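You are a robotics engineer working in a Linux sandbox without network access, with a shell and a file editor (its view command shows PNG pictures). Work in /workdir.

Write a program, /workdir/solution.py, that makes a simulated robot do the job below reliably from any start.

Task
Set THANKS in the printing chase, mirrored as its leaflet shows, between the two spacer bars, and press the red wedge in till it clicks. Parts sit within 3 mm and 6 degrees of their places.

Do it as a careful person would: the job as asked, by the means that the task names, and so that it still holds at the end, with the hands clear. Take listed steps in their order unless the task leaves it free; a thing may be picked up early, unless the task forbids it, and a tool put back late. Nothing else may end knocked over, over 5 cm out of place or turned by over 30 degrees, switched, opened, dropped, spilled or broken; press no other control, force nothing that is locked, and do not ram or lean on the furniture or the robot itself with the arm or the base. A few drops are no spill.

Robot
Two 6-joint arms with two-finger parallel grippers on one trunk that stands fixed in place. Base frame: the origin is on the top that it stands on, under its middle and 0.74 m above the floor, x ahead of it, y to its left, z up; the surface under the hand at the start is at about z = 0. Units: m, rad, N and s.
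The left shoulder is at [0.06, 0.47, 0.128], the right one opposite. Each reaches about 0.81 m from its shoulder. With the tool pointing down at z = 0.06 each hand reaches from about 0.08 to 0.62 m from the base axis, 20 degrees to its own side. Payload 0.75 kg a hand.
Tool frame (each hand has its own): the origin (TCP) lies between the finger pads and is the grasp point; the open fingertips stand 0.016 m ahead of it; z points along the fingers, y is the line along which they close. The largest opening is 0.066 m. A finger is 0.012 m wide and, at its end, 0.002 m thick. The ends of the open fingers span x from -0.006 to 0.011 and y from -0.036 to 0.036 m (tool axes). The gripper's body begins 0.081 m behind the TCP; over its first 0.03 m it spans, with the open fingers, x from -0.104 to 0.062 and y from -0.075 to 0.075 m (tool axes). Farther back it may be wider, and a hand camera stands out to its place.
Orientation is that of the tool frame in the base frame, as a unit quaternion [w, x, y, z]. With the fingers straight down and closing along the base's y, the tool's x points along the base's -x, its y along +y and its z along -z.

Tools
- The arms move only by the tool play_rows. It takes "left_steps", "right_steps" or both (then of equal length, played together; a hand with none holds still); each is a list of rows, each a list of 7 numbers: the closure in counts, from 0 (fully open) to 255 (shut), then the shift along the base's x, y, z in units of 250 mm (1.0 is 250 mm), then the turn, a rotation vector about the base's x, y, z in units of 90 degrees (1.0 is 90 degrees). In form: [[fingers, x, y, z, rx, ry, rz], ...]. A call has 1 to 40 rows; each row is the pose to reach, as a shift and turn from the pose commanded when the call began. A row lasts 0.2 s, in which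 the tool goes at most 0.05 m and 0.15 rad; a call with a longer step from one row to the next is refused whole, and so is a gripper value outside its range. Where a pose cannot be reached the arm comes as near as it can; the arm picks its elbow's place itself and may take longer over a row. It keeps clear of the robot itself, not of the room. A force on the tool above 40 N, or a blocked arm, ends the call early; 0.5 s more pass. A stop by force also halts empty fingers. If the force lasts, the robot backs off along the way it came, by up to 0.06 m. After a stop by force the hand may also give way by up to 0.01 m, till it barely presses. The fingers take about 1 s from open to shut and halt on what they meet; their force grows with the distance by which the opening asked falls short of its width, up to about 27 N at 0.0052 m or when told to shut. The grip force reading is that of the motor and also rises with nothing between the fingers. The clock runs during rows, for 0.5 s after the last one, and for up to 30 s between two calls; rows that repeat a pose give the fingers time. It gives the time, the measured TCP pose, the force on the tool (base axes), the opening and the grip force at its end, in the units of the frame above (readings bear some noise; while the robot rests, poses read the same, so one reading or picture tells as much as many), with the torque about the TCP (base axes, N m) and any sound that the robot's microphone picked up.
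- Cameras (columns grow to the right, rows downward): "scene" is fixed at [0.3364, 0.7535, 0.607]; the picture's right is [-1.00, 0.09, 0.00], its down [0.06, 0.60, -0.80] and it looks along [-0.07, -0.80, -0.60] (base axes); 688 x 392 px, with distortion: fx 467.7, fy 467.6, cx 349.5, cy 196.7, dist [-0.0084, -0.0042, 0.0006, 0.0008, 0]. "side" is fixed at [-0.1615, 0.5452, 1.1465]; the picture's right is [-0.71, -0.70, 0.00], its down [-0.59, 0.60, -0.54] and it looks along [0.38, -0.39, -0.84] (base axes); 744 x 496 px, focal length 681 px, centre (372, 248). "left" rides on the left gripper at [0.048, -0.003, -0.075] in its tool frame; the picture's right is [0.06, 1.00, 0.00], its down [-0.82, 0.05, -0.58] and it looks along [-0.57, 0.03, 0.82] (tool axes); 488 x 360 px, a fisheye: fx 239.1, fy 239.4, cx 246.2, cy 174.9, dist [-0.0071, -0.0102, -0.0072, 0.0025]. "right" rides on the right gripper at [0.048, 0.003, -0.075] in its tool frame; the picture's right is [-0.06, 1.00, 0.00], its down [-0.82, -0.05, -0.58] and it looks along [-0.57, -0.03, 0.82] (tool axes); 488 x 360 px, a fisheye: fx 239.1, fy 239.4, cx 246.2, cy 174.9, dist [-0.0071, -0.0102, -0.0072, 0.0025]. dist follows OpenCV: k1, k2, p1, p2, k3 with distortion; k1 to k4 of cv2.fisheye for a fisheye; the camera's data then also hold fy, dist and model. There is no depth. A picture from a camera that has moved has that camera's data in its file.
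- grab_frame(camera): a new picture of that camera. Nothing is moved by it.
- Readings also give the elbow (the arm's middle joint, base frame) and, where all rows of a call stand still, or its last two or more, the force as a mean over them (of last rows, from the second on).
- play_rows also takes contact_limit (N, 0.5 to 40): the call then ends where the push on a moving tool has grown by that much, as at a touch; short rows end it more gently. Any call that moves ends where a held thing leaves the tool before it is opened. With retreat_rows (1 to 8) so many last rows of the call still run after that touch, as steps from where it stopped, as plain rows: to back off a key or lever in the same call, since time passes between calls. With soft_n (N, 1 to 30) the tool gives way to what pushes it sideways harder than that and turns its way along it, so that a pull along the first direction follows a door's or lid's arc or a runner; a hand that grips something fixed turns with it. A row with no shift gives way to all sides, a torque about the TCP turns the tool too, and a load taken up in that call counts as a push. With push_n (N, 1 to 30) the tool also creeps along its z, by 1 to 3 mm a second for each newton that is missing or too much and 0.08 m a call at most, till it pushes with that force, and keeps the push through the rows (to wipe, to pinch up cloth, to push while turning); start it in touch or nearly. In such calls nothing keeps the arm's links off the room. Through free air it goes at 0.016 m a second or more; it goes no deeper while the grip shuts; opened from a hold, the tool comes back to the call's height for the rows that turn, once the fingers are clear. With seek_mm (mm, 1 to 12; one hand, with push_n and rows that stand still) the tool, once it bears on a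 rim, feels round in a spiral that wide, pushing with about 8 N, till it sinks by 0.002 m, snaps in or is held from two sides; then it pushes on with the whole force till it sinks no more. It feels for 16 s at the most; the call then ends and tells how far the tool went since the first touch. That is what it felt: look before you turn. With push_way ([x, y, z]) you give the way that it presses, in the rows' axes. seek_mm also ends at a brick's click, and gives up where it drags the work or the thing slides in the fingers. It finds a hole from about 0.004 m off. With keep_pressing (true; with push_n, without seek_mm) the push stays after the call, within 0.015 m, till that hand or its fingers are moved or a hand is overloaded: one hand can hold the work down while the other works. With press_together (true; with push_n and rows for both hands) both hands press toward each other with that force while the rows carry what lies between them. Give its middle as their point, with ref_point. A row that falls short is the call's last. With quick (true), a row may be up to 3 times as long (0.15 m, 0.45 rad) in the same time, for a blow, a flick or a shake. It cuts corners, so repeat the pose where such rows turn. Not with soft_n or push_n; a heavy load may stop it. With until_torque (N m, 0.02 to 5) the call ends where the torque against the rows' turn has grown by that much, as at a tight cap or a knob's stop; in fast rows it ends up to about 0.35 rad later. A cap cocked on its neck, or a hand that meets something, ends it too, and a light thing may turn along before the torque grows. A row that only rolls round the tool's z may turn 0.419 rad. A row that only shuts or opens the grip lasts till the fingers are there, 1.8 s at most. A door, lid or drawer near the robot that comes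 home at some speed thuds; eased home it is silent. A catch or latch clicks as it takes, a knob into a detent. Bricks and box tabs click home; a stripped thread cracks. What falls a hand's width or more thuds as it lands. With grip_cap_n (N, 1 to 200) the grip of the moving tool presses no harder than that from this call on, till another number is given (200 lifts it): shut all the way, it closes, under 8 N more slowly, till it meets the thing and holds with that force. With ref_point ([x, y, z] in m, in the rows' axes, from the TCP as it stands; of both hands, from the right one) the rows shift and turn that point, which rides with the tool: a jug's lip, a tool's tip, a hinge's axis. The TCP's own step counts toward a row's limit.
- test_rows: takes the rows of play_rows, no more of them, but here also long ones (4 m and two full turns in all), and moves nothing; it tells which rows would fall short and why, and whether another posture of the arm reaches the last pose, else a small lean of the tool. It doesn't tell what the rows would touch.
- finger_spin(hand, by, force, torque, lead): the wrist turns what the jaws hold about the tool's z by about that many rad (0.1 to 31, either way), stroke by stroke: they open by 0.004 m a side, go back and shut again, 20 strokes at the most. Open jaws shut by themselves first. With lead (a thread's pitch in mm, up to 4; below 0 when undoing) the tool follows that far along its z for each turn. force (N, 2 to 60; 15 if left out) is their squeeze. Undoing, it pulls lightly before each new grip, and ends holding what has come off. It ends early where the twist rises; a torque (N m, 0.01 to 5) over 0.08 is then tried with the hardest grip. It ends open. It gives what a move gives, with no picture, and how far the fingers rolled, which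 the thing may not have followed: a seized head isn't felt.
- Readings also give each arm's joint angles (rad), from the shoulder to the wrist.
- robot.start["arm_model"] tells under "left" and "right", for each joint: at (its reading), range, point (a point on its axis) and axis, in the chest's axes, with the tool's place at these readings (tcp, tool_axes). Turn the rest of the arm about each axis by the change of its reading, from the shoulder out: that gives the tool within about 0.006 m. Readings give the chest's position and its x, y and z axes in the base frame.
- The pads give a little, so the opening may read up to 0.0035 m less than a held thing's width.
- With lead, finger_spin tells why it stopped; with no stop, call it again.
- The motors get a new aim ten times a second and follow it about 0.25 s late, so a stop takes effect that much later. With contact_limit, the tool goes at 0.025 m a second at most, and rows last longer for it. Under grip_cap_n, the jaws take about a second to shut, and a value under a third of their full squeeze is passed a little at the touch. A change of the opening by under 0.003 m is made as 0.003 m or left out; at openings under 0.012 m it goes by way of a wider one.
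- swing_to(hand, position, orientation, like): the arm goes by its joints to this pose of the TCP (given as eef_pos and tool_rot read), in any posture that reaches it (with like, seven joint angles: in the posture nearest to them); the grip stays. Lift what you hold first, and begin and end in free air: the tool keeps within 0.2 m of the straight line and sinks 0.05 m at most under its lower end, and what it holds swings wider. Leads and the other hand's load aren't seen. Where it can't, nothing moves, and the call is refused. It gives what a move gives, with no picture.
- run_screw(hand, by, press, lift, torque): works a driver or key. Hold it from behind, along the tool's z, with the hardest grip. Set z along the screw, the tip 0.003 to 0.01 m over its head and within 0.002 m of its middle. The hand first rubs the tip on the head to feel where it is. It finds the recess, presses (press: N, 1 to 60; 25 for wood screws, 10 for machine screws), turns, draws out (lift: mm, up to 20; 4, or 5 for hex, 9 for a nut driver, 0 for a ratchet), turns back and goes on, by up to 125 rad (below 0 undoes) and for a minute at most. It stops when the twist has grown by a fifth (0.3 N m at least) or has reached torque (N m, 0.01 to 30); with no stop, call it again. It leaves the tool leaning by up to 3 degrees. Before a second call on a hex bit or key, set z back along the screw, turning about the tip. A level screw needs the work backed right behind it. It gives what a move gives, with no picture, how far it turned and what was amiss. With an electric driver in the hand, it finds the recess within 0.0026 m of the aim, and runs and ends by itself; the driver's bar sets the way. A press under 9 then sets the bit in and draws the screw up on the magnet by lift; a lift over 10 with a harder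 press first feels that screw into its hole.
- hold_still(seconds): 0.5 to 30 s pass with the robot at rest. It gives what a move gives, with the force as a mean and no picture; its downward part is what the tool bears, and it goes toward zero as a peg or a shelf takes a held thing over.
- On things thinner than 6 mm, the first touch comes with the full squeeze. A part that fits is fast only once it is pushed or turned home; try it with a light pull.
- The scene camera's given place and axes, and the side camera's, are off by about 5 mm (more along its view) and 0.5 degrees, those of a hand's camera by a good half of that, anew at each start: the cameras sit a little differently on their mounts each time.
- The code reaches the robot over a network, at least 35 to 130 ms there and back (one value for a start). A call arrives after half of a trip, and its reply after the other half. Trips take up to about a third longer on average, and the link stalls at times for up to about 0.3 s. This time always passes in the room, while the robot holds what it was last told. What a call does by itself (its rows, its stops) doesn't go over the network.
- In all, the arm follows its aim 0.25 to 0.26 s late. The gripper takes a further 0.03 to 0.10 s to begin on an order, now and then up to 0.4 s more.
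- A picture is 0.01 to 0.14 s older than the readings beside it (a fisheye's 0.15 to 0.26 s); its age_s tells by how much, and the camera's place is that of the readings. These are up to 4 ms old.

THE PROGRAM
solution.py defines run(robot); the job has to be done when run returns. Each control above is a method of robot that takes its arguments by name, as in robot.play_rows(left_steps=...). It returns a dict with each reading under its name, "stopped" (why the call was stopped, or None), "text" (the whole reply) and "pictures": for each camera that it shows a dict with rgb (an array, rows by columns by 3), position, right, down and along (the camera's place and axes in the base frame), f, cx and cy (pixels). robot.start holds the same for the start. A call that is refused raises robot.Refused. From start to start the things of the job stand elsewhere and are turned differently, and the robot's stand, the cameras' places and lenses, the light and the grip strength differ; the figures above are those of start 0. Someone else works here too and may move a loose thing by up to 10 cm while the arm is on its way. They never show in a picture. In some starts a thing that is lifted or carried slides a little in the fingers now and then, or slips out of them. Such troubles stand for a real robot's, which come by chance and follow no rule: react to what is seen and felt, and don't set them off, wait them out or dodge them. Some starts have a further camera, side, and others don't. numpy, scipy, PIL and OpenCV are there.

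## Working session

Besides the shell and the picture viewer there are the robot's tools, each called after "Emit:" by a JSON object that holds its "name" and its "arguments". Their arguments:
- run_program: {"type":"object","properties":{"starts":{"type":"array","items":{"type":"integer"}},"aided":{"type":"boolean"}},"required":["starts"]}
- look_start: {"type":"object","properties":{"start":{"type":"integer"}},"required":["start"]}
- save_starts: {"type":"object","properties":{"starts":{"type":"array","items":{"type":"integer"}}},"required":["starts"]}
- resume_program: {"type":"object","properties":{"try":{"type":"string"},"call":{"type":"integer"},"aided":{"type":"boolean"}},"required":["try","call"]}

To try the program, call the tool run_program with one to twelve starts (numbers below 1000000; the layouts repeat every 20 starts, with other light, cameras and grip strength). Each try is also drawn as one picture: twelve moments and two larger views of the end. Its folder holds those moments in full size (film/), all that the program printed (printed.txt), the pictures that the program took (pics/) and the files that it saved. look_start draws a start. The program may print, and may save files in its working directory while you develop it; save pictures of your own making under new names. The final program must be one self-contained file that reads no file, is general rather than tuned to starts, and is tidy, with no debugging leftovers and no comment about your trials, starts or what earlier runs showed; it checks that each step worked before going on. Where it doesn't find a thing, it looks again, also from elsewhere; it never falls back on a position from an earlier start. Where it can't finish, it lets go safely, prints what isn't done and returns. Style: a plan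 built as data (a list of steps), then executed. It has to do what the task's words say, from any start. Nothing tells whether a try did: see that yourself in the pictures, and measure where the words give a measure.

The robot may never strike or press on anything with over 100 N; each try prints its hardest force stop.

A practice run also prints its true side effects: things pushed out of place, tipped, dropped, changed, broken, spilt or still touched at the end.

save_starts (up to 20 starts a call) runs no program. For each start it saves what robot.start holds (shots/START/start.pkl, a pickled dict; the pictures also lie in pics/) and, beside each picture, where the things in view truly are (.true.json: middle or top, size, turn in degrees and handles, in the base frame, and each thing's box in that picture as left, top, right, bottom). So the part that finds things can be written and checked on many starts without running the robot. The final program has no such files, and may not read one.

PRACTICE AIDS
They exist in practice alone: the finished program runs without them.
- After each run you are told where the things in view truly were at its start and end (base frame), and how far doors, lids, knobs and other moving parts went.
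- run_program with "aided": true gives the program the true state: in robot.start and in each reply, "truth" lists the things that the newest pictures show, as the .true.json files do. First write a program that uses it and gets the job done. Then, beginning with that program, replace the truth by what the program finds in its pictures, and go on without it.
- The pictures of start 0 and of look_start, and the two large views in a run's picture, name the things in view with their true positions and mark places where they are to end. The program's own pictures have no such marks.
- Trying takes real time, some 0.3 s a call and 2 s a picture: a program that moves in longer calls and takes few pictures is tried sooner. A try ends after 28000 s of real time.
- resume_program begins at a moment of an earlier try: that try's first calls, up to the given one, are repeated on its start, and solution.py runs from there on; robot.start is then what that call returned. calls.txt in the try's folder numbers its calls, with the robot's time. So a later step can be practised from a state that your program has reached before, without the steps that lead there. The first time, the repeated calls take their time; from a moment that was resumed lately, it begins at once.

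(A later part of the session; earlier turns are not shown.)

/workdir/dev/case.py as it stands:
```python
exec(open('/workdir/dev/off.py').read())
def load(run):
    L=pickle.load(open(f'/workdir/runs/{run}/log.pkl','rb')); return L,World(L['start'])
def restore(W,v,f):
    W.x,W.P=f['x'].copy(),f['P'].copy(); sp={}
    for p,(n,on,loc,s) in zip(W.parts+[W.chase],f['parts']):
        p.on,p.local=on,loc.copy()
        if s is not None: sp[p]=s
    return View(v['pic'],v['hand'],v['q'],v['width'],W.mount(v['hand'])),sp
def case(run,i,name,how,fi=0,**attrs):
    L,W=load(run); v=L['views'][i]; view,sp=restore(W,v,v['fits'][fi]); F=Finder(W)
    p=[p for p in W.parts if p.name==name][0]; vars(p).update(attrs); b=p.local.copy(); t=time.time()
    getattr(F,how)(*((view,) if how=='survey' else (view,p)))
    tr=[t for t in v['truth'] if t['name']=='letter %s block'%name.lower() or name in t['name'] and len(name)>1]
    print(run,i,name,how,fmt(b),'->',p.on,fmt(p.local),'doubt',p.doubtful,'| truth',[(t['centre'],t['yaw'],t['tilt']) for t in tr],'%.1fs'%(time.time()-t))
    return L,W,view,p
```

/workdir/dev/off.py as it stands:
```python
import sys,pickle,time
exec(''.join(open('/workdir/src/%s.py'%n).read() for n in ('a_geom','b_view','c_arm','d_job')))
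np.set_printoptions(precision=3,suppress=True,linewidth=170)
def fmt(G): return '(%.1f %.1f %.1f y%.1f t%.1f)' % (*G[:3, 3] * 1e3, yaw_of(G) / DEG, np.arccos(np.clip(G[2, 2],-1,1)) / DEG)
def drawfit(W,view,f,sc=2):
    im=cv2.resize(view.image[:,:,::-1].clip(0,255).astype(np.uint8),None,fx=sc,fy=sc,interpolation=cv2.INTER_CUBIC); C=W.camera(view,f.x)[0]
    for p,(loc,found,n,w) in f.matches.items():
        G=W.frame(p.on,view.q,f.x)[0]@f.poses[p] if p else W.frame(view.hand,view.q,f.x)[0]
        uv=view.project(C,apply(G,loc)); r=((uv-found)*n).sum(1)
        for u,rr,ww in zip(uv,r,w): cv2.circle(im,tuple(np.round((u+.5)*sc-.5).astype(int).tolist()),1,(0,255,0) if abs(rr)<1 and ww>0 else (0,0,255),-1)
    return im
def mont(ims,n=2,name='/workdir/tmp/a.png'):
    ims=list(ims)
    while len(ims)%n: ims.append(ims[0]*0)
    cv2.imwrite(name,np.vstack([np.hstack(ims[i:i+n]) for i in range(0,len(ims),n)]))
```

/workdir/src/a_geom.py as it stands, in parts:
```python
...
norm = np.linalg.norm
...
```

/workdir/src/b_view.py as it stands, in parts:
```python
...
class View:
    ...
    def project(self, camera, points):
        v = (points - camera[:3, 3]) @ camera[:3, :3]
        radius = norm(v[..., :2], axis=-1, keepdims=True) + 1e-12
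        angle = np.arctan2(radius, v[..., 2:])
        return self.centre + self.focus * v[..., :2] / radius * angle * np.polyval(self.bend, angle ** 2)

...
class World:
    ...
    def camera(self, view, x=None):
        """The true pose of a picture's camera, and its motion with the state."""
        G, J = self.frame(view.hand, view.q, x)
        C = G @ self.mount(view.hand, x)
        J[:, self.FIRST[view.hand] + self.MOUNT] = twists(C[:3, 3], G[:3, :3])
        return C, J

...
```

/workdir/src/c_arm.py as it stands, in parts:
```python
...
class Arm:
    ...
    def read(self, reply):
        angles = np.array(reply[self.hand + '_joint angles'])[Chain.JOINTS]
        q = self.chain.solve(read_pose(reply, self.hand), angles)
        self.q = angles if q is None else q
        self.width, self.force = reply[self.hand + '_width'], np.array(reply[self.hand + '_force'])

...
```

Emit:
{"name": "run_program", "arguments": {"starts": [100,101,102,103,104,105,106,107,108,109], "aided": false}}

```text
start 100: the program ran to its end; ended at 658 s after 385 calls; force stops 0; side effects: none; picture: runs/038_start100/film.png
truly, at the start (base frame, m): letter s block middle [0.347, 0.294, 0.016], turned 79.0 degrees; letter k block middle [0.279, 0.327, 0.016], turned 161.0 degrees; letter n block middle [0.411, 0.26, 0.016], turned -92.0 degrees; letter a block middle [0.411, 0.321, 0.016], turned -88.0 degrees; letter h block middle [0.412, 0.203, 0.016], turned -15.0 degrees; letter t block middle [0.269, 0.199, 0.016], turned -88.0 degrees; spacer bar middle [0.429, -0.173, 0.012], turned 7.0 degrees; spacer bar middle [0.435, -0.219, 0.012], turned 7.0 degrees; locking wedge middle [0.44, -0.267, 0.021], turned 7.0 degrees; printing chase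 middle [0.34, 0.01, 0.01], turned -90.0 degrees; letter r block middle [0.34, 0.199, 0.016], turned -94.0 degrees; letter e block middle [0.269, 0.26, 0.016], turned -94.0 degrees; type tray middle [0.34, 0.26, 0.006], turned -90.0 degrees; spacer tray middle [0.435, -0.221, 0.006], turned -83.0 degrees; type leaflet middle [0.594, 0.12, 0.133], turned -87.0 degrees; folded cream t-shirt middle [0.305, -0.455, 0.031], turned -89.0 degrees
truly, at the end (base frame, m): letter s block middle [0.35, 0.084, 0.024], turned 90.0 degrees; letter k block middle [0.35, 0.056, 0.024], turned -90.0 degrees; letter n block middle [0.351, 0.025, 0.024], turned -90.0 degrees; letter a block middle [0.351, -0.004, 0.024], turned -90.0 degrees; letter h block middle [0.351, -0.034, 0.024], turned -90.0 degrees; letter t block middle [0.351, -0.062, 0.024], turned -90.0 degrees; spacer bar middle [0.378, 0.011, 0.02], turned 90.0 degrees; spacer bar middle [0.324, 0.01, 0.02], turned 90.0 degrees; locking wedge middle [0.306, 0.01, 0.029], turned -90.0 degrees; letter e block middle [0.269, 0.26, 0.016], turned -94.0 degrees; folded cream t-shirt middle [0.305, -0.455, 0.031], turned -89.0 degrees; type tray middle [0.34, 0.26, 0.006], turned -90.0 degrees; folded cream t-shirt middle [0.315, -0.451, 0.01], turned -91.0 degrees; letter r block middle [0.34, 0.199, 0.016], turned -94.0 degrees; spacer tray middle [0.435, -0.221, 0.006], turned -83.0 degrees; printing chase middle [0.34, 0.01, 0.01], turned -90.0 degrees
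Done.

start 101: the program ran to its end; ended at 611 s after 336 calls; force stops 0; side effects: none; picture: runs/038_start101/film.png
truly, at the start (base frame, m): letter s block middle [0.335, 0.308, 0.016], turned -107.0 degrees; letter k block middle [0.278, 0.333, 0.016], turned -97.0 degrees; letter n block middle [0.326, 0.253, 0.016], turned -106.0 degrees; letter a block middle [0.42, 0.252, 0.016], turned -176.0 degrees; letter h block middle [0.397, 0.18, 0.016], turned -92.0 degrees; letter t block middle [0.196, 0.059, 0.012], turned -158.0 degrees; spacer bar middle [0.338, -0.161, 0.012], turned -3.0 degrees; spacer bar middle [0.336, -0.207, 0.012], turned -3.0 degrees; locking wedge middle [0.333, -0.255, 0.021], turned -3.0 degrees; letter r block middle [0.34, 0.199, 0.016], turned -94.0 degrees; printing chase middle [0.34, 0.01, 0.01], turned -90.0 degrees; type tray middle [0.34, 0.26, 0.006], turned -90.0 degrees; letter e block middle [0.269, 0.26, 0.016], turned -94.0 degrees; spacer tray middle [0.335, -0.209, 0.006], turned -93.0 degrees; type leaflet middle [0.6, 0.036, 0.133], turned -82.0 degrees; folded cream t-shirt middle [0.305, -0.455, 0.031], turned -89.0 degrees
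truly, at the end (base frame, m): letter s block middle [0.35, 0.084, 0.024], turned -90.0 degrees; letter k block middle [0.35, 0.056, 0.024], turned -90.0 degrees; letter n block middle [0.351, 0.025, 0.024], turned -90.0 degrees; letter a block middle [0.351, -0.004, 0.024], turned -90.0 degrees; letter h block middle [0.351, -0.034, 0.024], turned -90.0 degrees; letter t block middle [0.351, -0.062, 0.024], turned -90.0 degrees; spacer bar middle [0.378, 0.011, 0.02], turned 90.0 degrees; spacer bar middle [0.324, 0.01, 0.02], turned 90.0 degrees; locking wedge middle [0.306, 0.01, 0.029], turned 90.0 degrees; letter e block middle [0.269, 0.26, 0.016], turned -94.0 degrees; folded cream t-shirt middle [0.305, -0.455, 0.031], turned -89.0 degrees; type tray middle [0.34, 0.26, 0.006], turned -90.0 degrees; folded cream t-shirt middle [0.315, -0.451, 0.01], turned -91.0 degrees; letter r block middle [0.34, 0.199, 0.016], turned -94.0 degrees; spacer tray middle [0.335, -0.209, 0.006], turned -93.0 degrees; printing chase middle [0.34, 0.01, 0.01], turned -90.0 degrees
Done.

start 102: the program ran to its end; ended at 642 s after 371 calls; force stops 0; side effects: none; picture: runs/038_start102/film.png
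truly, at the start (base frame, m): letter s block middle [0.34, 0.321, 0.016], turned -92.0 degrees; letter k block middle [0.269, 0.321, 0.016], turned -87.0 degrees; letter n block middle [0.402, 0.214, 0.016], turned 30.0 degrees; letter a block middle [0.401, 0.298, 0.016], turned -22.0 degrees; letter h block middle [0.34, 0.26, 0.016], turned -87.0 degrees; letter t block middle [0.269, 0.199, 0.016], turned -88.0 degrees; spacer bar middle [0.344, -0.181, 0.012], turned -5.0 degrees; spacer bar middle [0.34, -0.227, 0.012], turned -5.0 degrees; locking wedge middle [0.336, -0.275, 0.021], turned -5.0 degrees; printing chase middle [0.34, 0.01, 0.01], turned -90.0 degrees; spacer tray middle [0.34, -0.229, 0.006], turned -95.0 degrees; letter r block middle [0.34, 0.199, 0.016], turned -94.0 degrees; letter e block middle [0.269, 0.26, 0.016], turned -94.0 degrees; type tray middle [0.34, 0.26, 0.006], turned -90.0 degrees; type leaflet middle [0.61, -0.015, 0.133], turned -92.0 degrees; folded cream t-shirt middle [0.305, -0.455, 0.031], turned -89.0 degrees
truly, at the end (base frame, m): letter s block middle [0.35, 0.084, 0.024], turned -90.0 degrees; letter k block middle [0.35, 0.056, 0.024], turned -90.0 degrees; letter n block middle [0.351, 0.025, 0.024], turned 90.0 degrees; letter a block middle [0.351, -0.004, 0.024], turned -90.0 degrees; letter h block middle [0.351, -0.034, 0.024], turned -90.0 degrees; letter t block middle [0.351, -0.062, 0.024], turned -90.0 degrees; spacer bar middle [0.378, 0.011, 0.02], turned 90.0 degrees; spacer bar middle [0.324, 0.01, 0.02], turned 90.0 degrees; locking wedge middle [0.306, 0.01, 0.029], turned 90.0 degrees; letter e block middle [0.269, 0.26, 0.016], turned -94.0 degrees; folded cream t-shirt middle [0.305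, -0.455, 0.031], turned -89.0 degrees; folded cream t-shirt middle [0.315, -0.451, 0.01], turned -91.0 degrees; type tray middle [0.34, 0.26, 0.006], turned -90.0 degrees; spacer tray middle [0.34, -0.229, 0.006], turned -95.0 degrees; letter r block middle [0.34, 0.199, 0.016], turned -94.0 degrees; printing chase middle [0.34, 0.01, 0.01], turned -90.0 degrees
set H: H is not where it was
Done.

start 103: the program ran to its end; ended at 798 s after 414 calls; force stops 0; side effects: none; picture: runs/038_start103/film.png
truly, at the start (base frame, m): letter s block middle [0.432, 0.138, 0.012], turned 179.0 degrees; letter k block middle [0.253, 0.311, 0.016], turned -85.0 degrees; letter n block middle [0.412, 0.22, 0.016], turned 138.0 degrees; letter a block middle [0.348, 0.317, 0.016], turned 106.0 degrees; letter h block middle [0.413, 0.317, 0.016], turned -21.0 degrees; letter t block middle [0.269, 0.199, 0.016], turned -88.0 degrees; spacer bar middle [0.326, -0.158, 0.012], turned -7.0 degrees; spacer bar middle [0.32, -0.204, 0.012], turned -7.0 degrees; locking wedge middle [0.315, -0.252, 0.021], turned -7.0 degrees; printing chase middle [0.34, 0.01, 0.01], turned -90.0 degrees; spacer tray middle [0.32, -0.206, 0.006], turned -97.0 degrees; letter r block middle [0.34, 0.199, 0.016], turned -94.0 degrees; letter e block middle [0.269, 0.26, 0.016], turned -94.0 degrees; type tray middle [0.34, 0.26, 0.006], turned -90.0 degrees; type leaflet middle [0.6, -0.024, 0.133], turned -93.0 degrees; folded cream t-shirt middle [0.305, -0.455, 0.031], turned -89.0 degrees
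truly, at the end (base frame, m): letter s block middle [0.351, 0.084, 0.024], turned -90.0 degrees; letter k block middle [0.351, 0.056, 0.024], turned -90.0 degrees; letter n block middle [0.351, 0.025, 0.024], turned 90.0 degrees; letter a block middle [0.351, -0.004, 0.024], turned -90.0 degrees; letter h block middle [0.351, -0.034, 0.024], turned -90.0 degrees; letter t block middle [0.351, -0.062, 0.024], turned -90.0 degrees; spacer bar middle [0.378, 0.011, 0.02], turned 90.0 degrees; spacer bar middle [0.324, 0.01, 0.02], turned 90.0 degrees; locking wedge middle [0.306, 0.01, 0.029], turned 90.0 degrees; letter e block middle [0.269, 0.26, 0.016], turned -94.0 degrees; folded cream t-shirt middle [0.305, -0.455, 0.031], turned -89.0 degrees; type tray middle [0.34, 0.26, 0.006], turned -90.0 degrees; folded cream t-shirt middle [0.315, -0.451, 0.01], turned -91.0 degrees; letter r block middle [0.34, 0.199, 0.016], turned -94.0 degrees; spacer tray middle [0.32, -0.206, 0.006], turned -97.0 degrees; printing chase middle [0.34, 0.01, 0.01], turned -90.0 degrees
Done.

start 104: the program ran to its end; ended at 706 s after 419 calls; force stops 0; side effects: none; picture: runs/038_start104/film.png
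truly, at the start (base frame, m): letter s block middle [0.34, 0.271, 0.016], turned -92.0 degrees; letter k block middle [0.269, 0.271, 0.016], turned -87.0 degrees; letter n block middle [0.428, 0.203, 0.016], turned -71.0 degrees; letter a block middle [0.429, 0.27, 0.016], turned 148.0 degrees; letter h block middle [0.355, 0.227, 0.016], turned -96.0 degrees; letter t block middle [0.269, 0.149, 0.016], turned -88.0 degrees; spacer bar middle [0.345, -0.235, 0.012], turned 3.0 degrees; spacer bar middle [0.347, -0.281, 0.012], turned 3.0 degrees; locking wedge middle [0.349, -0.329, 0.021], turned 3.0 degrees; printing chase middle [0.34, -0.04, 0.01], turned -90.0 degrees; letter r block middle [0.34, 0.149, 0.016], turned -94.0 degrees; letter e block middle [0.269, 0.21, 0.016], turned -94.0 degrees; spacer tray middle [0.347, -0.283, 0.006], turned -87.0 degrees; type tray middle [0.34, 0.21, 0.006], turned -90.0 degrees; type leaflet middle [0.588, 0.042, 0.133], turned -85.0 degrees; folded cream t-shirt middle [0.305, -0.505, 0.031], turned -89.0 degrees
truly, at the end (base frame, m): letter s block middle [0.35, 0.034, 0.024], turned -90.0 degrees; letter k block middle [0.351, 0.006, 0.024], turned -90.0 degrees; letter n block middle [0.351, -0.025, 0.024], turned -90.0 degrees; letter a block middle [0.351, -0.054, 0.024], turned -90.0 degrees; letter h block middle [0.351, -0.084, 0.024], turned -90.0 degrees; letter t block middle [0.351, -0.112, 0.024], turned -90.0 degrees; spacer bar middle [0.378, -0.039, 0.02], turned 90.0 degrees; spacer bar middle [0.324, -0.041, 0.02], turned 90.0 degrees; locking wedge middle [0.306, -0.04, 0.029], turned 90.0 degrees; letter e block middle [0.269, 0.21, 0.016], turned -94.0 degrees; spacer tray middle [0.347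, -0.283, 0.006], turned -87.0 degrees; folded cream t-shirt middle [0.305, -0.505, 0.031], turned -89.0 degrees; type tray middle [0.34, 0.21, 0.006], turned -90.0 degrees; folded cream t-shirt middle [0.315, -0.501, 0.01], turned -91.0 degrees; letter r block middle [0.34, 0.149, 0.016], turned -94.0 degrees; printing chase middle [0.34, -0.04, 0.01], turned -90.0 degrees
Done.

start 105: the program ran to its end; ended at 621 s after 367 calls; force stops 0; side effects: none; picture: runs/038_start105/film.png
truly, at the start (base frame, m): letter s block middle [0.326, 0.31, 0.016], turned -86.0 degrees; letter k block middle [0.255, 0.302, 0.016], turned -81.0 degrees; letter n block middle [0.403, 0.257, 0.016], turned -86.0 degrees; letter a block middle [0.396, 0.318, 0.016], turned -82.0 degrees; letter h block middle [0.332, 0.249, 0.016], turned -81.0 degrees; letter t block middle [0.209, 0.073, 0.012], turned 179.0 degrees; spacer bar middle [0.363, -0.19, 0.012], turned 2.0 degrees; spacer bar middle [0.365, -0.236, 0.012], turned 2.0 degrees; locking wedge middle [0.367, -0.284, 0.021], turned 2.0 degrees; letter r block middle [0.339, 0.188, 0.016], turned -88.0 degrees; type tray middle [0.332, 0.249, 0.006], turned -84.0 degrees; letter e block middle [0.262, 0.241, 0.016], turned -88.0 degrees; printing chase middle [0.34, 0.01, 0.01], turned -90.0 degrees; spacer tray middle [0.365, -0.238, 0.006], turned -88.0 degrees; type leaflet middle [0.605, -0.031, 0.133], turned -88.0 degrees; folded cream t-shirt middle [0.305, -0.455, 0.031], turned -89.0 degrees
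truly, at the end (base frame, m): letter s block middle [0.35, 0.084, 0.024], turned -90.0 degrees; letter k block middle [0.35, 0.056, 0.024], turned -90.0 degrees; letter n block middle [0.351, 0.025, 0.024], turned -90.0 degrees; letter a block middle [0.351, -0.004, 0.024], turned -90.0 degrees; letter h block middle [0.351, -0.034, 0.024], turned -90.0 degrees; letter t block middle [0.351, -0.062, 0.024], turned -90.0 degrees; spacer bar middle [0.378, 0.011, 0.02], turned 90.0 degrees; spacer bar middle [0.324, 0.01, 0.02], turned 90.0 degrees; locking wedge middle [0.306, 0.01, 0.029], turned 90.0 degrees; letter e block middle [0.262, 0.241, 0.016], turned -88.0 degrees; folded cream t-shirt middle [0.305, -0.455, 0.031], turned -89.0 degrees; folded cream t-shirt middle [0.315, -0.451, 0.01], turned -91.0 degrees; type tray middle [0.332, 0.249, 0.006], turned -84.0 degrees; spacer tray middle [0.365, -0.238, 0.006], turned -88.0 degrees; letter r block middle [0.339, 0.188, 0.016], turned -88.0 degrees; printing chase middle [0.34, 0.01, 0.01], turned -90.0 degrees
Done.

start 106: the program ran to its end; ended at 754 s after 427 calls; force stops 0; side effects: none; picture: runs/038_start106/film.png
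truly, at the start (base frame, m): letter s block middle [0.328, 0.206, 0.016], turned -90.0 degrees; letter k block middle [0.257, 0.203, 0.016], turned -85.0 degrees; letter n block middle [0.402, 0.133, 0.016], turned -139.0 degrees; letter a block middle [0.399, 0.208, 0.016], turned -86.0 degrees; letter h block middle [0.331, 0.145, 0.016], turned -85.0 degrees; letter t block middle [0.201, -0.03, 0.012], turned 89.0 degrees; spacer bar middle [0.336, -0.288, 0.012], turned -10.0 degrees; spacer bar middle [0.33, -0.319, 0.012], turned -10.0 degrees; locking wedge middle [0.321, -0.367, 0.021], turned -10.0 degrees; spacer tray middle [0.33, -0.321, 0.006], turned -100.0 degrees; letter r block middle [0.333, 0.084, 0.016], turned -92.0 degrees; letter e block middle [0.26, 0.142, 0.016], turned -92.0 degrees; printing chase middle [0.34, -0.09, 0.01], turned -90.0 degrees; type leaflet middle [0.594, -0.153, 0.133], turned -87.0 degrees; type tray middle [0.331, 0.145, 0.006], turned -88.0 degrees; folded cream t-shirt middle [0.305, -0.555, 0.031], turned -89.0 degrees
truly, at the end (base frame, m): letter s block middle [0.351, -0.016, 0.024], turned -90.0 degrees; letter k block middle [0.351, -0.044, 0.024], turned -90.0 degrees; letter n block middle [0.351, -0.075, 0.024], turned -90.0 degrees; letter a block middle [0.351, -0.104, 0.024], turned -90.0 degrees; letter h block middle [0.351, -0.133, 0.024], turned -90.0 degrees; letter t block middle [0.351, -0.161, 0.024], turned -90.0 degrees; spacer bar middle [0.378, -0.089, 0.02], turned 90.0 degrees; spacer bar middle [0.324, -0.09, 0.02], turned 90.0 degrees; locking wedge middle [0.306, -0.09, 0.029], turned 90.0 degrees; spacer tray middle [0.33, -0.321, 0.006], turned -100.0 degrees; letter e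 block middle [0.26, 0.142, 0.016], turned -92.0 degrees; folded cream t-shirt middle [0.305, -0.555, 0.031], turned -89.0 degrees; type tray middle [0.331, 0.145, 0.006], turned -88.0 degrees; folded cream t-shirt middle [0.315, -0.551, 0.01], turned -91.0 degrees; printing chase middle [0.34, -0.09, 0.01], turned -90.0 degrees; letter r block middle [0.333, 0.084, 0.016], turned -92.0 degrees
Done.

start 107: the program ran to its end; ended at 748 s after 451 calls; force stops 0; side effects: none; picture: runs/038_start107/film.png
truly, at the start (base frame, m): letter s block middle [0.34, 0.221, 0.016], turned -92.0 degrees; letter k block middle [0.276, 0.088, 0.016], turned -21.0 degrees; letter n block middle [0.427, 0.101, 0.016], turned 84.0 degrees; letter a block middle [0.401, 0.208, 0.016], turned 89.0 degrees; letter h block middle [0.34, 0.16, 0.016], turned -87.0 degrees; letter t block middle [0.192, -0.032, 0.012], turned -81.0 degrees; spacer bar middle [0.33, -0.262, 0.012], turned -5.0 degrees; spacer bar middle [0.326, -0.308, 0.012], turned -5.0 degrees; locking wedge middle [0.321, -0.356, 0.021], turned -5.0 degrees; letter r block middle [0.34, 0.099, 0.016], turned -94.0 degrees; letter e block middle [0.269, 0.16, 0.016], turned -94.0 degrees; type tray middle [0.34, 0.16, 0.006], turned -90.0 degrees; spacer tray middle [0.326, -0.31, 0.006], turned -95.0 degrees; printing chase middle [0.34, -0.09, 0.01], turned -90.0 degrees; type leaflet middle [0.58, -0.063, 0.133], turned -90.0 degrees; folded cream t-shirt middle [0.305, -0.555, 0.031], turned -89.0 degrees
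truly, at the end (base frame, m): letter s block middle [0.351, -0.016, 0.024], turned -90.0 degrees; letter k block middle [0.351, -0.044, 0.024], turned -90.0 degrees; letter n block middle [0.351, -0.075, 0.024], turned 90.0 degrees; letter a block middle [0.351, -0.104, 0.024], turned -90.0 degrees; letter h block middle [0.351, -0.134, 0.024], turned -90.0 degrees; letter t block middle [0.351, -0.163, 0.024], turned -90.0 degrees; spacer bar middle [0.378, -0.089, 0.02], turned 90.0 degrees; spacer bar middle [0.324, -0.091, 0.02], turned 90.0 degrees; locking wedge middle [0.306, -0.09, 0.029], turned 90.0 degrees; spacer tray middle [0.326, -0.31, 0.006], turned -95.0 degrees; letter e block middle [0.269, 0.16, 0.016], turned -94.0 degrees; type tray middle [0.34, 0.16, 0.006], turned -90.0 degrees; folded cream t-shirt middle [0.305, -0.555, 0.031], turned -89.0 degrees; folded cream t-shirt middle [0.315, -0.551, 0.01], turned -91.0 degrees; letter r block middle [0.34, 0.099, 0.016], turned -94.0 degrees; printing chase middle [0.34, -0.09, 0.01], turned -90.0 degrees
Done.

start 108: the program ran to its end; ended at 947 s after 545 calls; force stops 0; side effects: none; picture: runs/038_start108/film.png
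truly, at the start (base frame, m): letter s block middle [0.291, 0.215, 0.016], turned -13.0 degrees; letter k block middle [0.415, 0.103, 0.016], turned 9.0 degrees; letter n block middle [0.405, 0.161, 0.016], turned -91.0 degrees; letter a block middle [0.399, 0.236, 0.016], turned -116.0 degrees; letter h block middle [0.334, 0.16, 0.016], turned -86.0 degrees; letter t block middle [0.264, 0.098, 0.016], turned -87.0 degrees; spacer bar middle [0.344, -0.271, 0.012], turned -2.0 degrees; spacer bar middle [0.342, -0.317, 0.012], turned -2.0 degrees; locking wedge middle [0.354, -0.379, 0.014], turned 178.0 degrees; letter r block middle [0.335, 0.099, 0.016], turned -93.0 degrees; printing chase middle [0.34, -0.09, 0.01], turned -90.0 degrees; type tray middle [0.334, 0.16, 0.006], turned -89.0 degrees; letter e block middle [0.263, 0.159, 0.016], turned -93.0 degrees; spacer tray middle [0.342, -0.319, 0.006], turned -92.0 degrees; type leaflet middle [0.592, -0.017, 0.133], turned -95.0 degrees; folded cream t-shirt middle [0.305, -0.555, 0.031], turned -89.0 degrees
truly, at the end (base frame, m): letter s block middle [0.351, -0.016, 0.024], turned -90.0 degrees; letter k block middle [0.351, -0.044, 0.024], turned -90.0 degrees; letter n block middle [0.351, -0.075, 0.024], turned -90.0 degrees; letter a block middle [0.351, -0.104, 0.024], turned -90.0 degrees; letter h block middle [0.351, -0.134, 0.024], turned -90.0 degrees; letter t block middle [0.351, -0.162, 0.024], turned -90.0 degrees; spacer bar middle [0.378, -0.089, 0.02], turned 90.0 degrees; spacer bar middle [0.324, -0.09, 0.02], turned 90.0 degrees; locking wedge middle [0.306, -0.09, 0.029], turned 90.0 degrees; spacer tray middle [0.342, -0.32, 0.006], turned -92.0 degrees; letter e block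 middle [0.263, 0.159, 0.016], turned -93.0 degrees; type tray middle [0.334, 0.16, 0.006], turned -89.0 degrees; folded cream t-shirt middle [0.305, -0.555, 0.031], turned -89.0 degrees; folded cream t-shirt middle [0.315, -0.551, 0.01], turned -91.0 degrees; letter r block middle [0.335, 0.099, 0.016], turned -93.0 degrees; printing chase middle [0.34, -0.09, 0.01], turned -90.0 degrees
Done.

start 109: the program ran to its end; ended at 906 s after 493 calls; force stops 0; side effects: none; picture: runs/038_start109/film.png
truly, at the start (base frame, m): letter s block middle [0.34, 0.271, 0.016], turned -92.0 degrees; letter k block middle [0.269, 0.271, 0.016], turned -87.0 degrees; letter n block middle [0.411, 0.21, 0.016], turned -92.0 degrees; letter a block middle [0.411, 0.271, 0.016], turned -88.0 degrees; letter h block middle [0.34, 0.21, 0.016], turned -87.0 degrees; letter t block middle [0.173, 0.21, 0.012], turned 157.0 degrees; spacer bar middle [0.324, -0.229, 0.012], turned -3.0 degrees; spacer bar middle [0.322, -0.275, 0.012], turned -3.0 degrees; locking wedge middle [0.32, -0.323, 0.021], turned -3.0 degrees; letter r block middle [0.34, 0.149, 0.016], turned -94.0 degrees; letter e block middle [0.269, 0.21, 0.016], turned -94.0 degrees; type tray middle [0.34, 0.21, 0.006], turned -90.0 degrees; printing chase middle [0.34, -0.04, 0.01], turned -90.0 degrees; type leaflet middle [0.6, 0.019, 0.133], turned -87.0 degrees; spacer tray middle [0.322, -0.277, 0.006], turned -93.0 degrees; truffle tray middle [0.607, -0.156, 0.566], turned -90.0 degrees
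truly, at the end (base frame, m): letter s block middle [0.351, 0.034, 0.024], turned -90.0 degrees; letter k block middle [0.351, 0.006, 0.024], turned -90.0 degrees; letter n block middle [0.351, -0.025, 0.024], turned -90.0 degrees; letter a block middle [0.351, -0.054, 0.024], turned -90.0 degrees; letter h block middle [0.351, -0.084, 0.024], turned -90.0 degrees; letter t block middle [0.351, -0.112, 0.024], turned -90.0 degrees; spacer bar middle [0.378, -0.039, 0.02], turned 90.0 degrees; spacer bar middle [0.324, -0.04, 0.02], turned 90.0 degrees; locking wedge middle [0.306, -0.04, 0.029], turned 90.0 degrees; spacer tray middle [0.322, -0.277, 0.006], turned -93.0 degrees; letter e block middle [0.269, 0.21, 0.016], turned -94.0 degrees; folded cream t-shirt middle [0.305, -0.505, 0.031], turned -89.0 degrees; type tray middle [0.34, 0.21, 0.006], turned -90.0 degrees; folded cream t-shirt middle [0.315, -0.501, 0.01], turned -91.0 degrees; letter r block middle [0.34, 0.149, 0.016], turned -94.0 degrees; printing chase middle [0.34, -0.04, 0.01], turned -90.0 degrees
set T: T is not where it was
Done.
```

```bash
cd /workdir && cp solution.py final_v1.py && ls runs/038_start100 runs/038_start100/film; ls runs/038_start100/pics | tail -4; cat runs/038_start100/calls.txt | tail -12 | cut -c1-150
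```

```text
runs/038_start100:
calls.txt
film
film.png
pics
printed.txt
solution.py

runs/038_start100/film:
00_0s.png
01_30s.png
02_63s.png
03_98s.png
04_132s.png
05_167s.png
06_226s.png
07_283s.png
08_352s.png
09_436s.png
10_541s.png
11_658s.png
419_right.json
419_right.png
427_right.json
427_right.png
374 640.1 s play_rows
375 640.2 s grab_frame
376 643.3 s play_rows
377 644.1 s swing_to
378 645.2 s play_rows
379 646.6 s play_rows
380 648.1 s play_rows
381 649.7 s play_rows
382 650.7 s play_rows
383 650.7 s grab_frame
384 652.4 s play_rows
385 657.8 s play_rows
```

View /workdir/runs/038_start100/film.png

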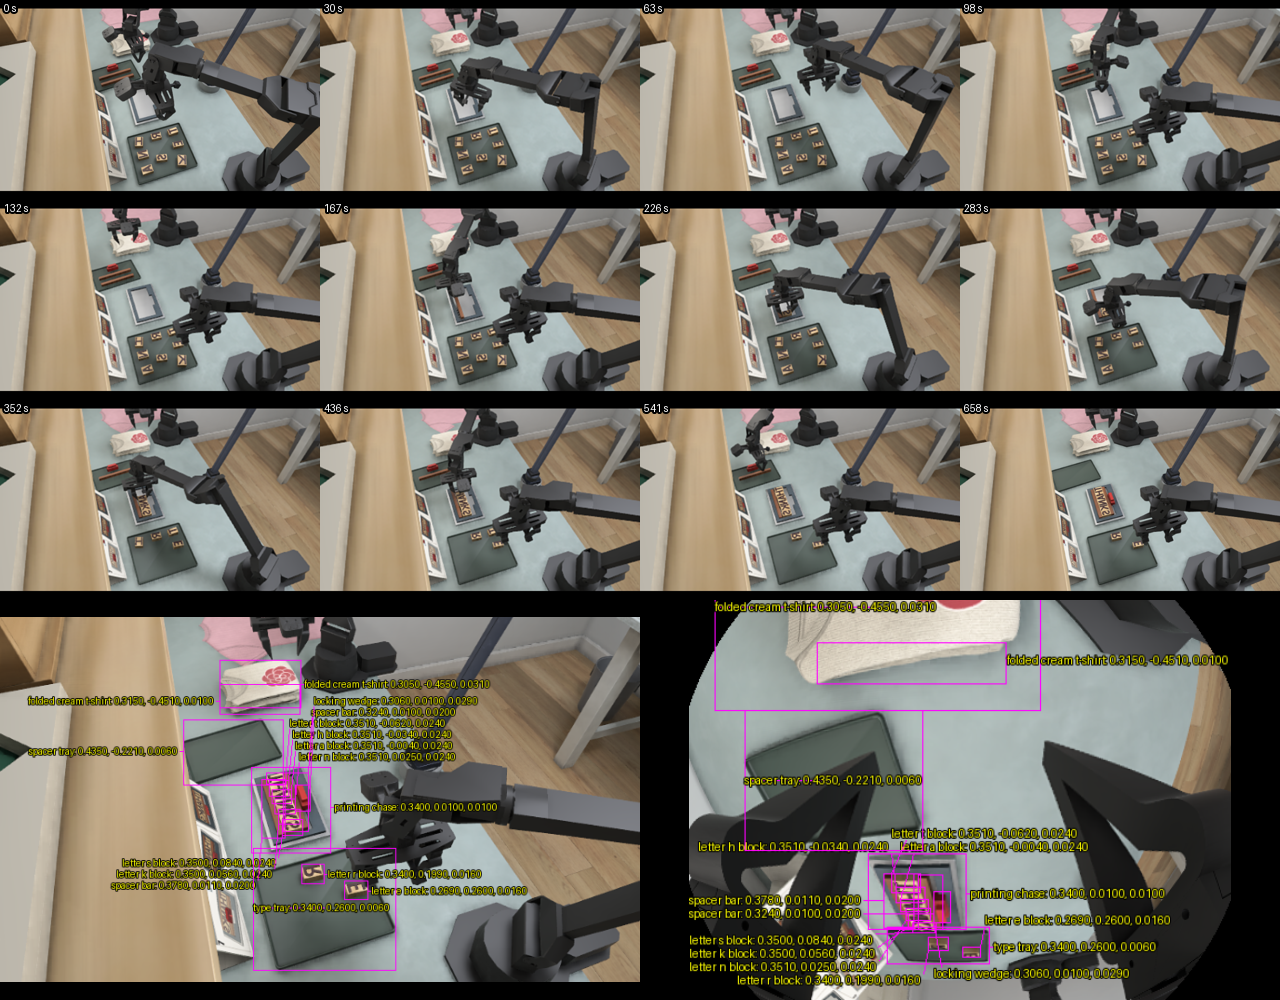

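```bash
cd /workdir && python - <<'EOF'
import cv2,glob,numpy as np,pickle
fs=sorted(glob.glob('runs/038_start100/pics/*_right.png'))
a=cv2.imread(fs[-1]); a=cv2.resize(np.rot90(a,-1).copy(),None,fx=2,fy=2,interpolation=cv2.INTER_CUBIC)
# the sharpest leaflet view: rectify from a hand picture
exec(open('/workdir/dev/case.py').read())
L,W=load('035_start21'); best=None
for v in L['views']:
    if not v.get('fits'): continue
    view,_=restore(W,v,v['fits'][-1]); C=W.camera(view)[0]
    c=np.array([.6,.036,.133]); u=view.project(C,c[None])[0]; d=norm(c-C[:3,3])
    if 60<u[0]<430 and 40<u[1]<320 and not view.hidden[int(u[1]),int(u[0])] and (best is None or d<best[0]): best=(d,view,C)
print(best and best[0])
b=cv2.resize(best[1].image[:,:,::-1].clip(0,255).astype(np.uint8),None,fx=2,fy=2,interpolation=cv2.INTER_CUBIC) if best else a*0
H=max(a.shape[0],b.shape[0]); pad=lambda i:np.pad(i,((0,H-i.shape[0]),(0,0),(0,0)))
cv2.imwrite('tmp/a.png',np.hstack([pad(a),pad(b)]))
EOF
ls start0/pics
```

```text
None
000_left.json
000_left.png
000_right.json
000_right.png
000_scene.json
000_scene.png
000_side.json
000_side.png
```

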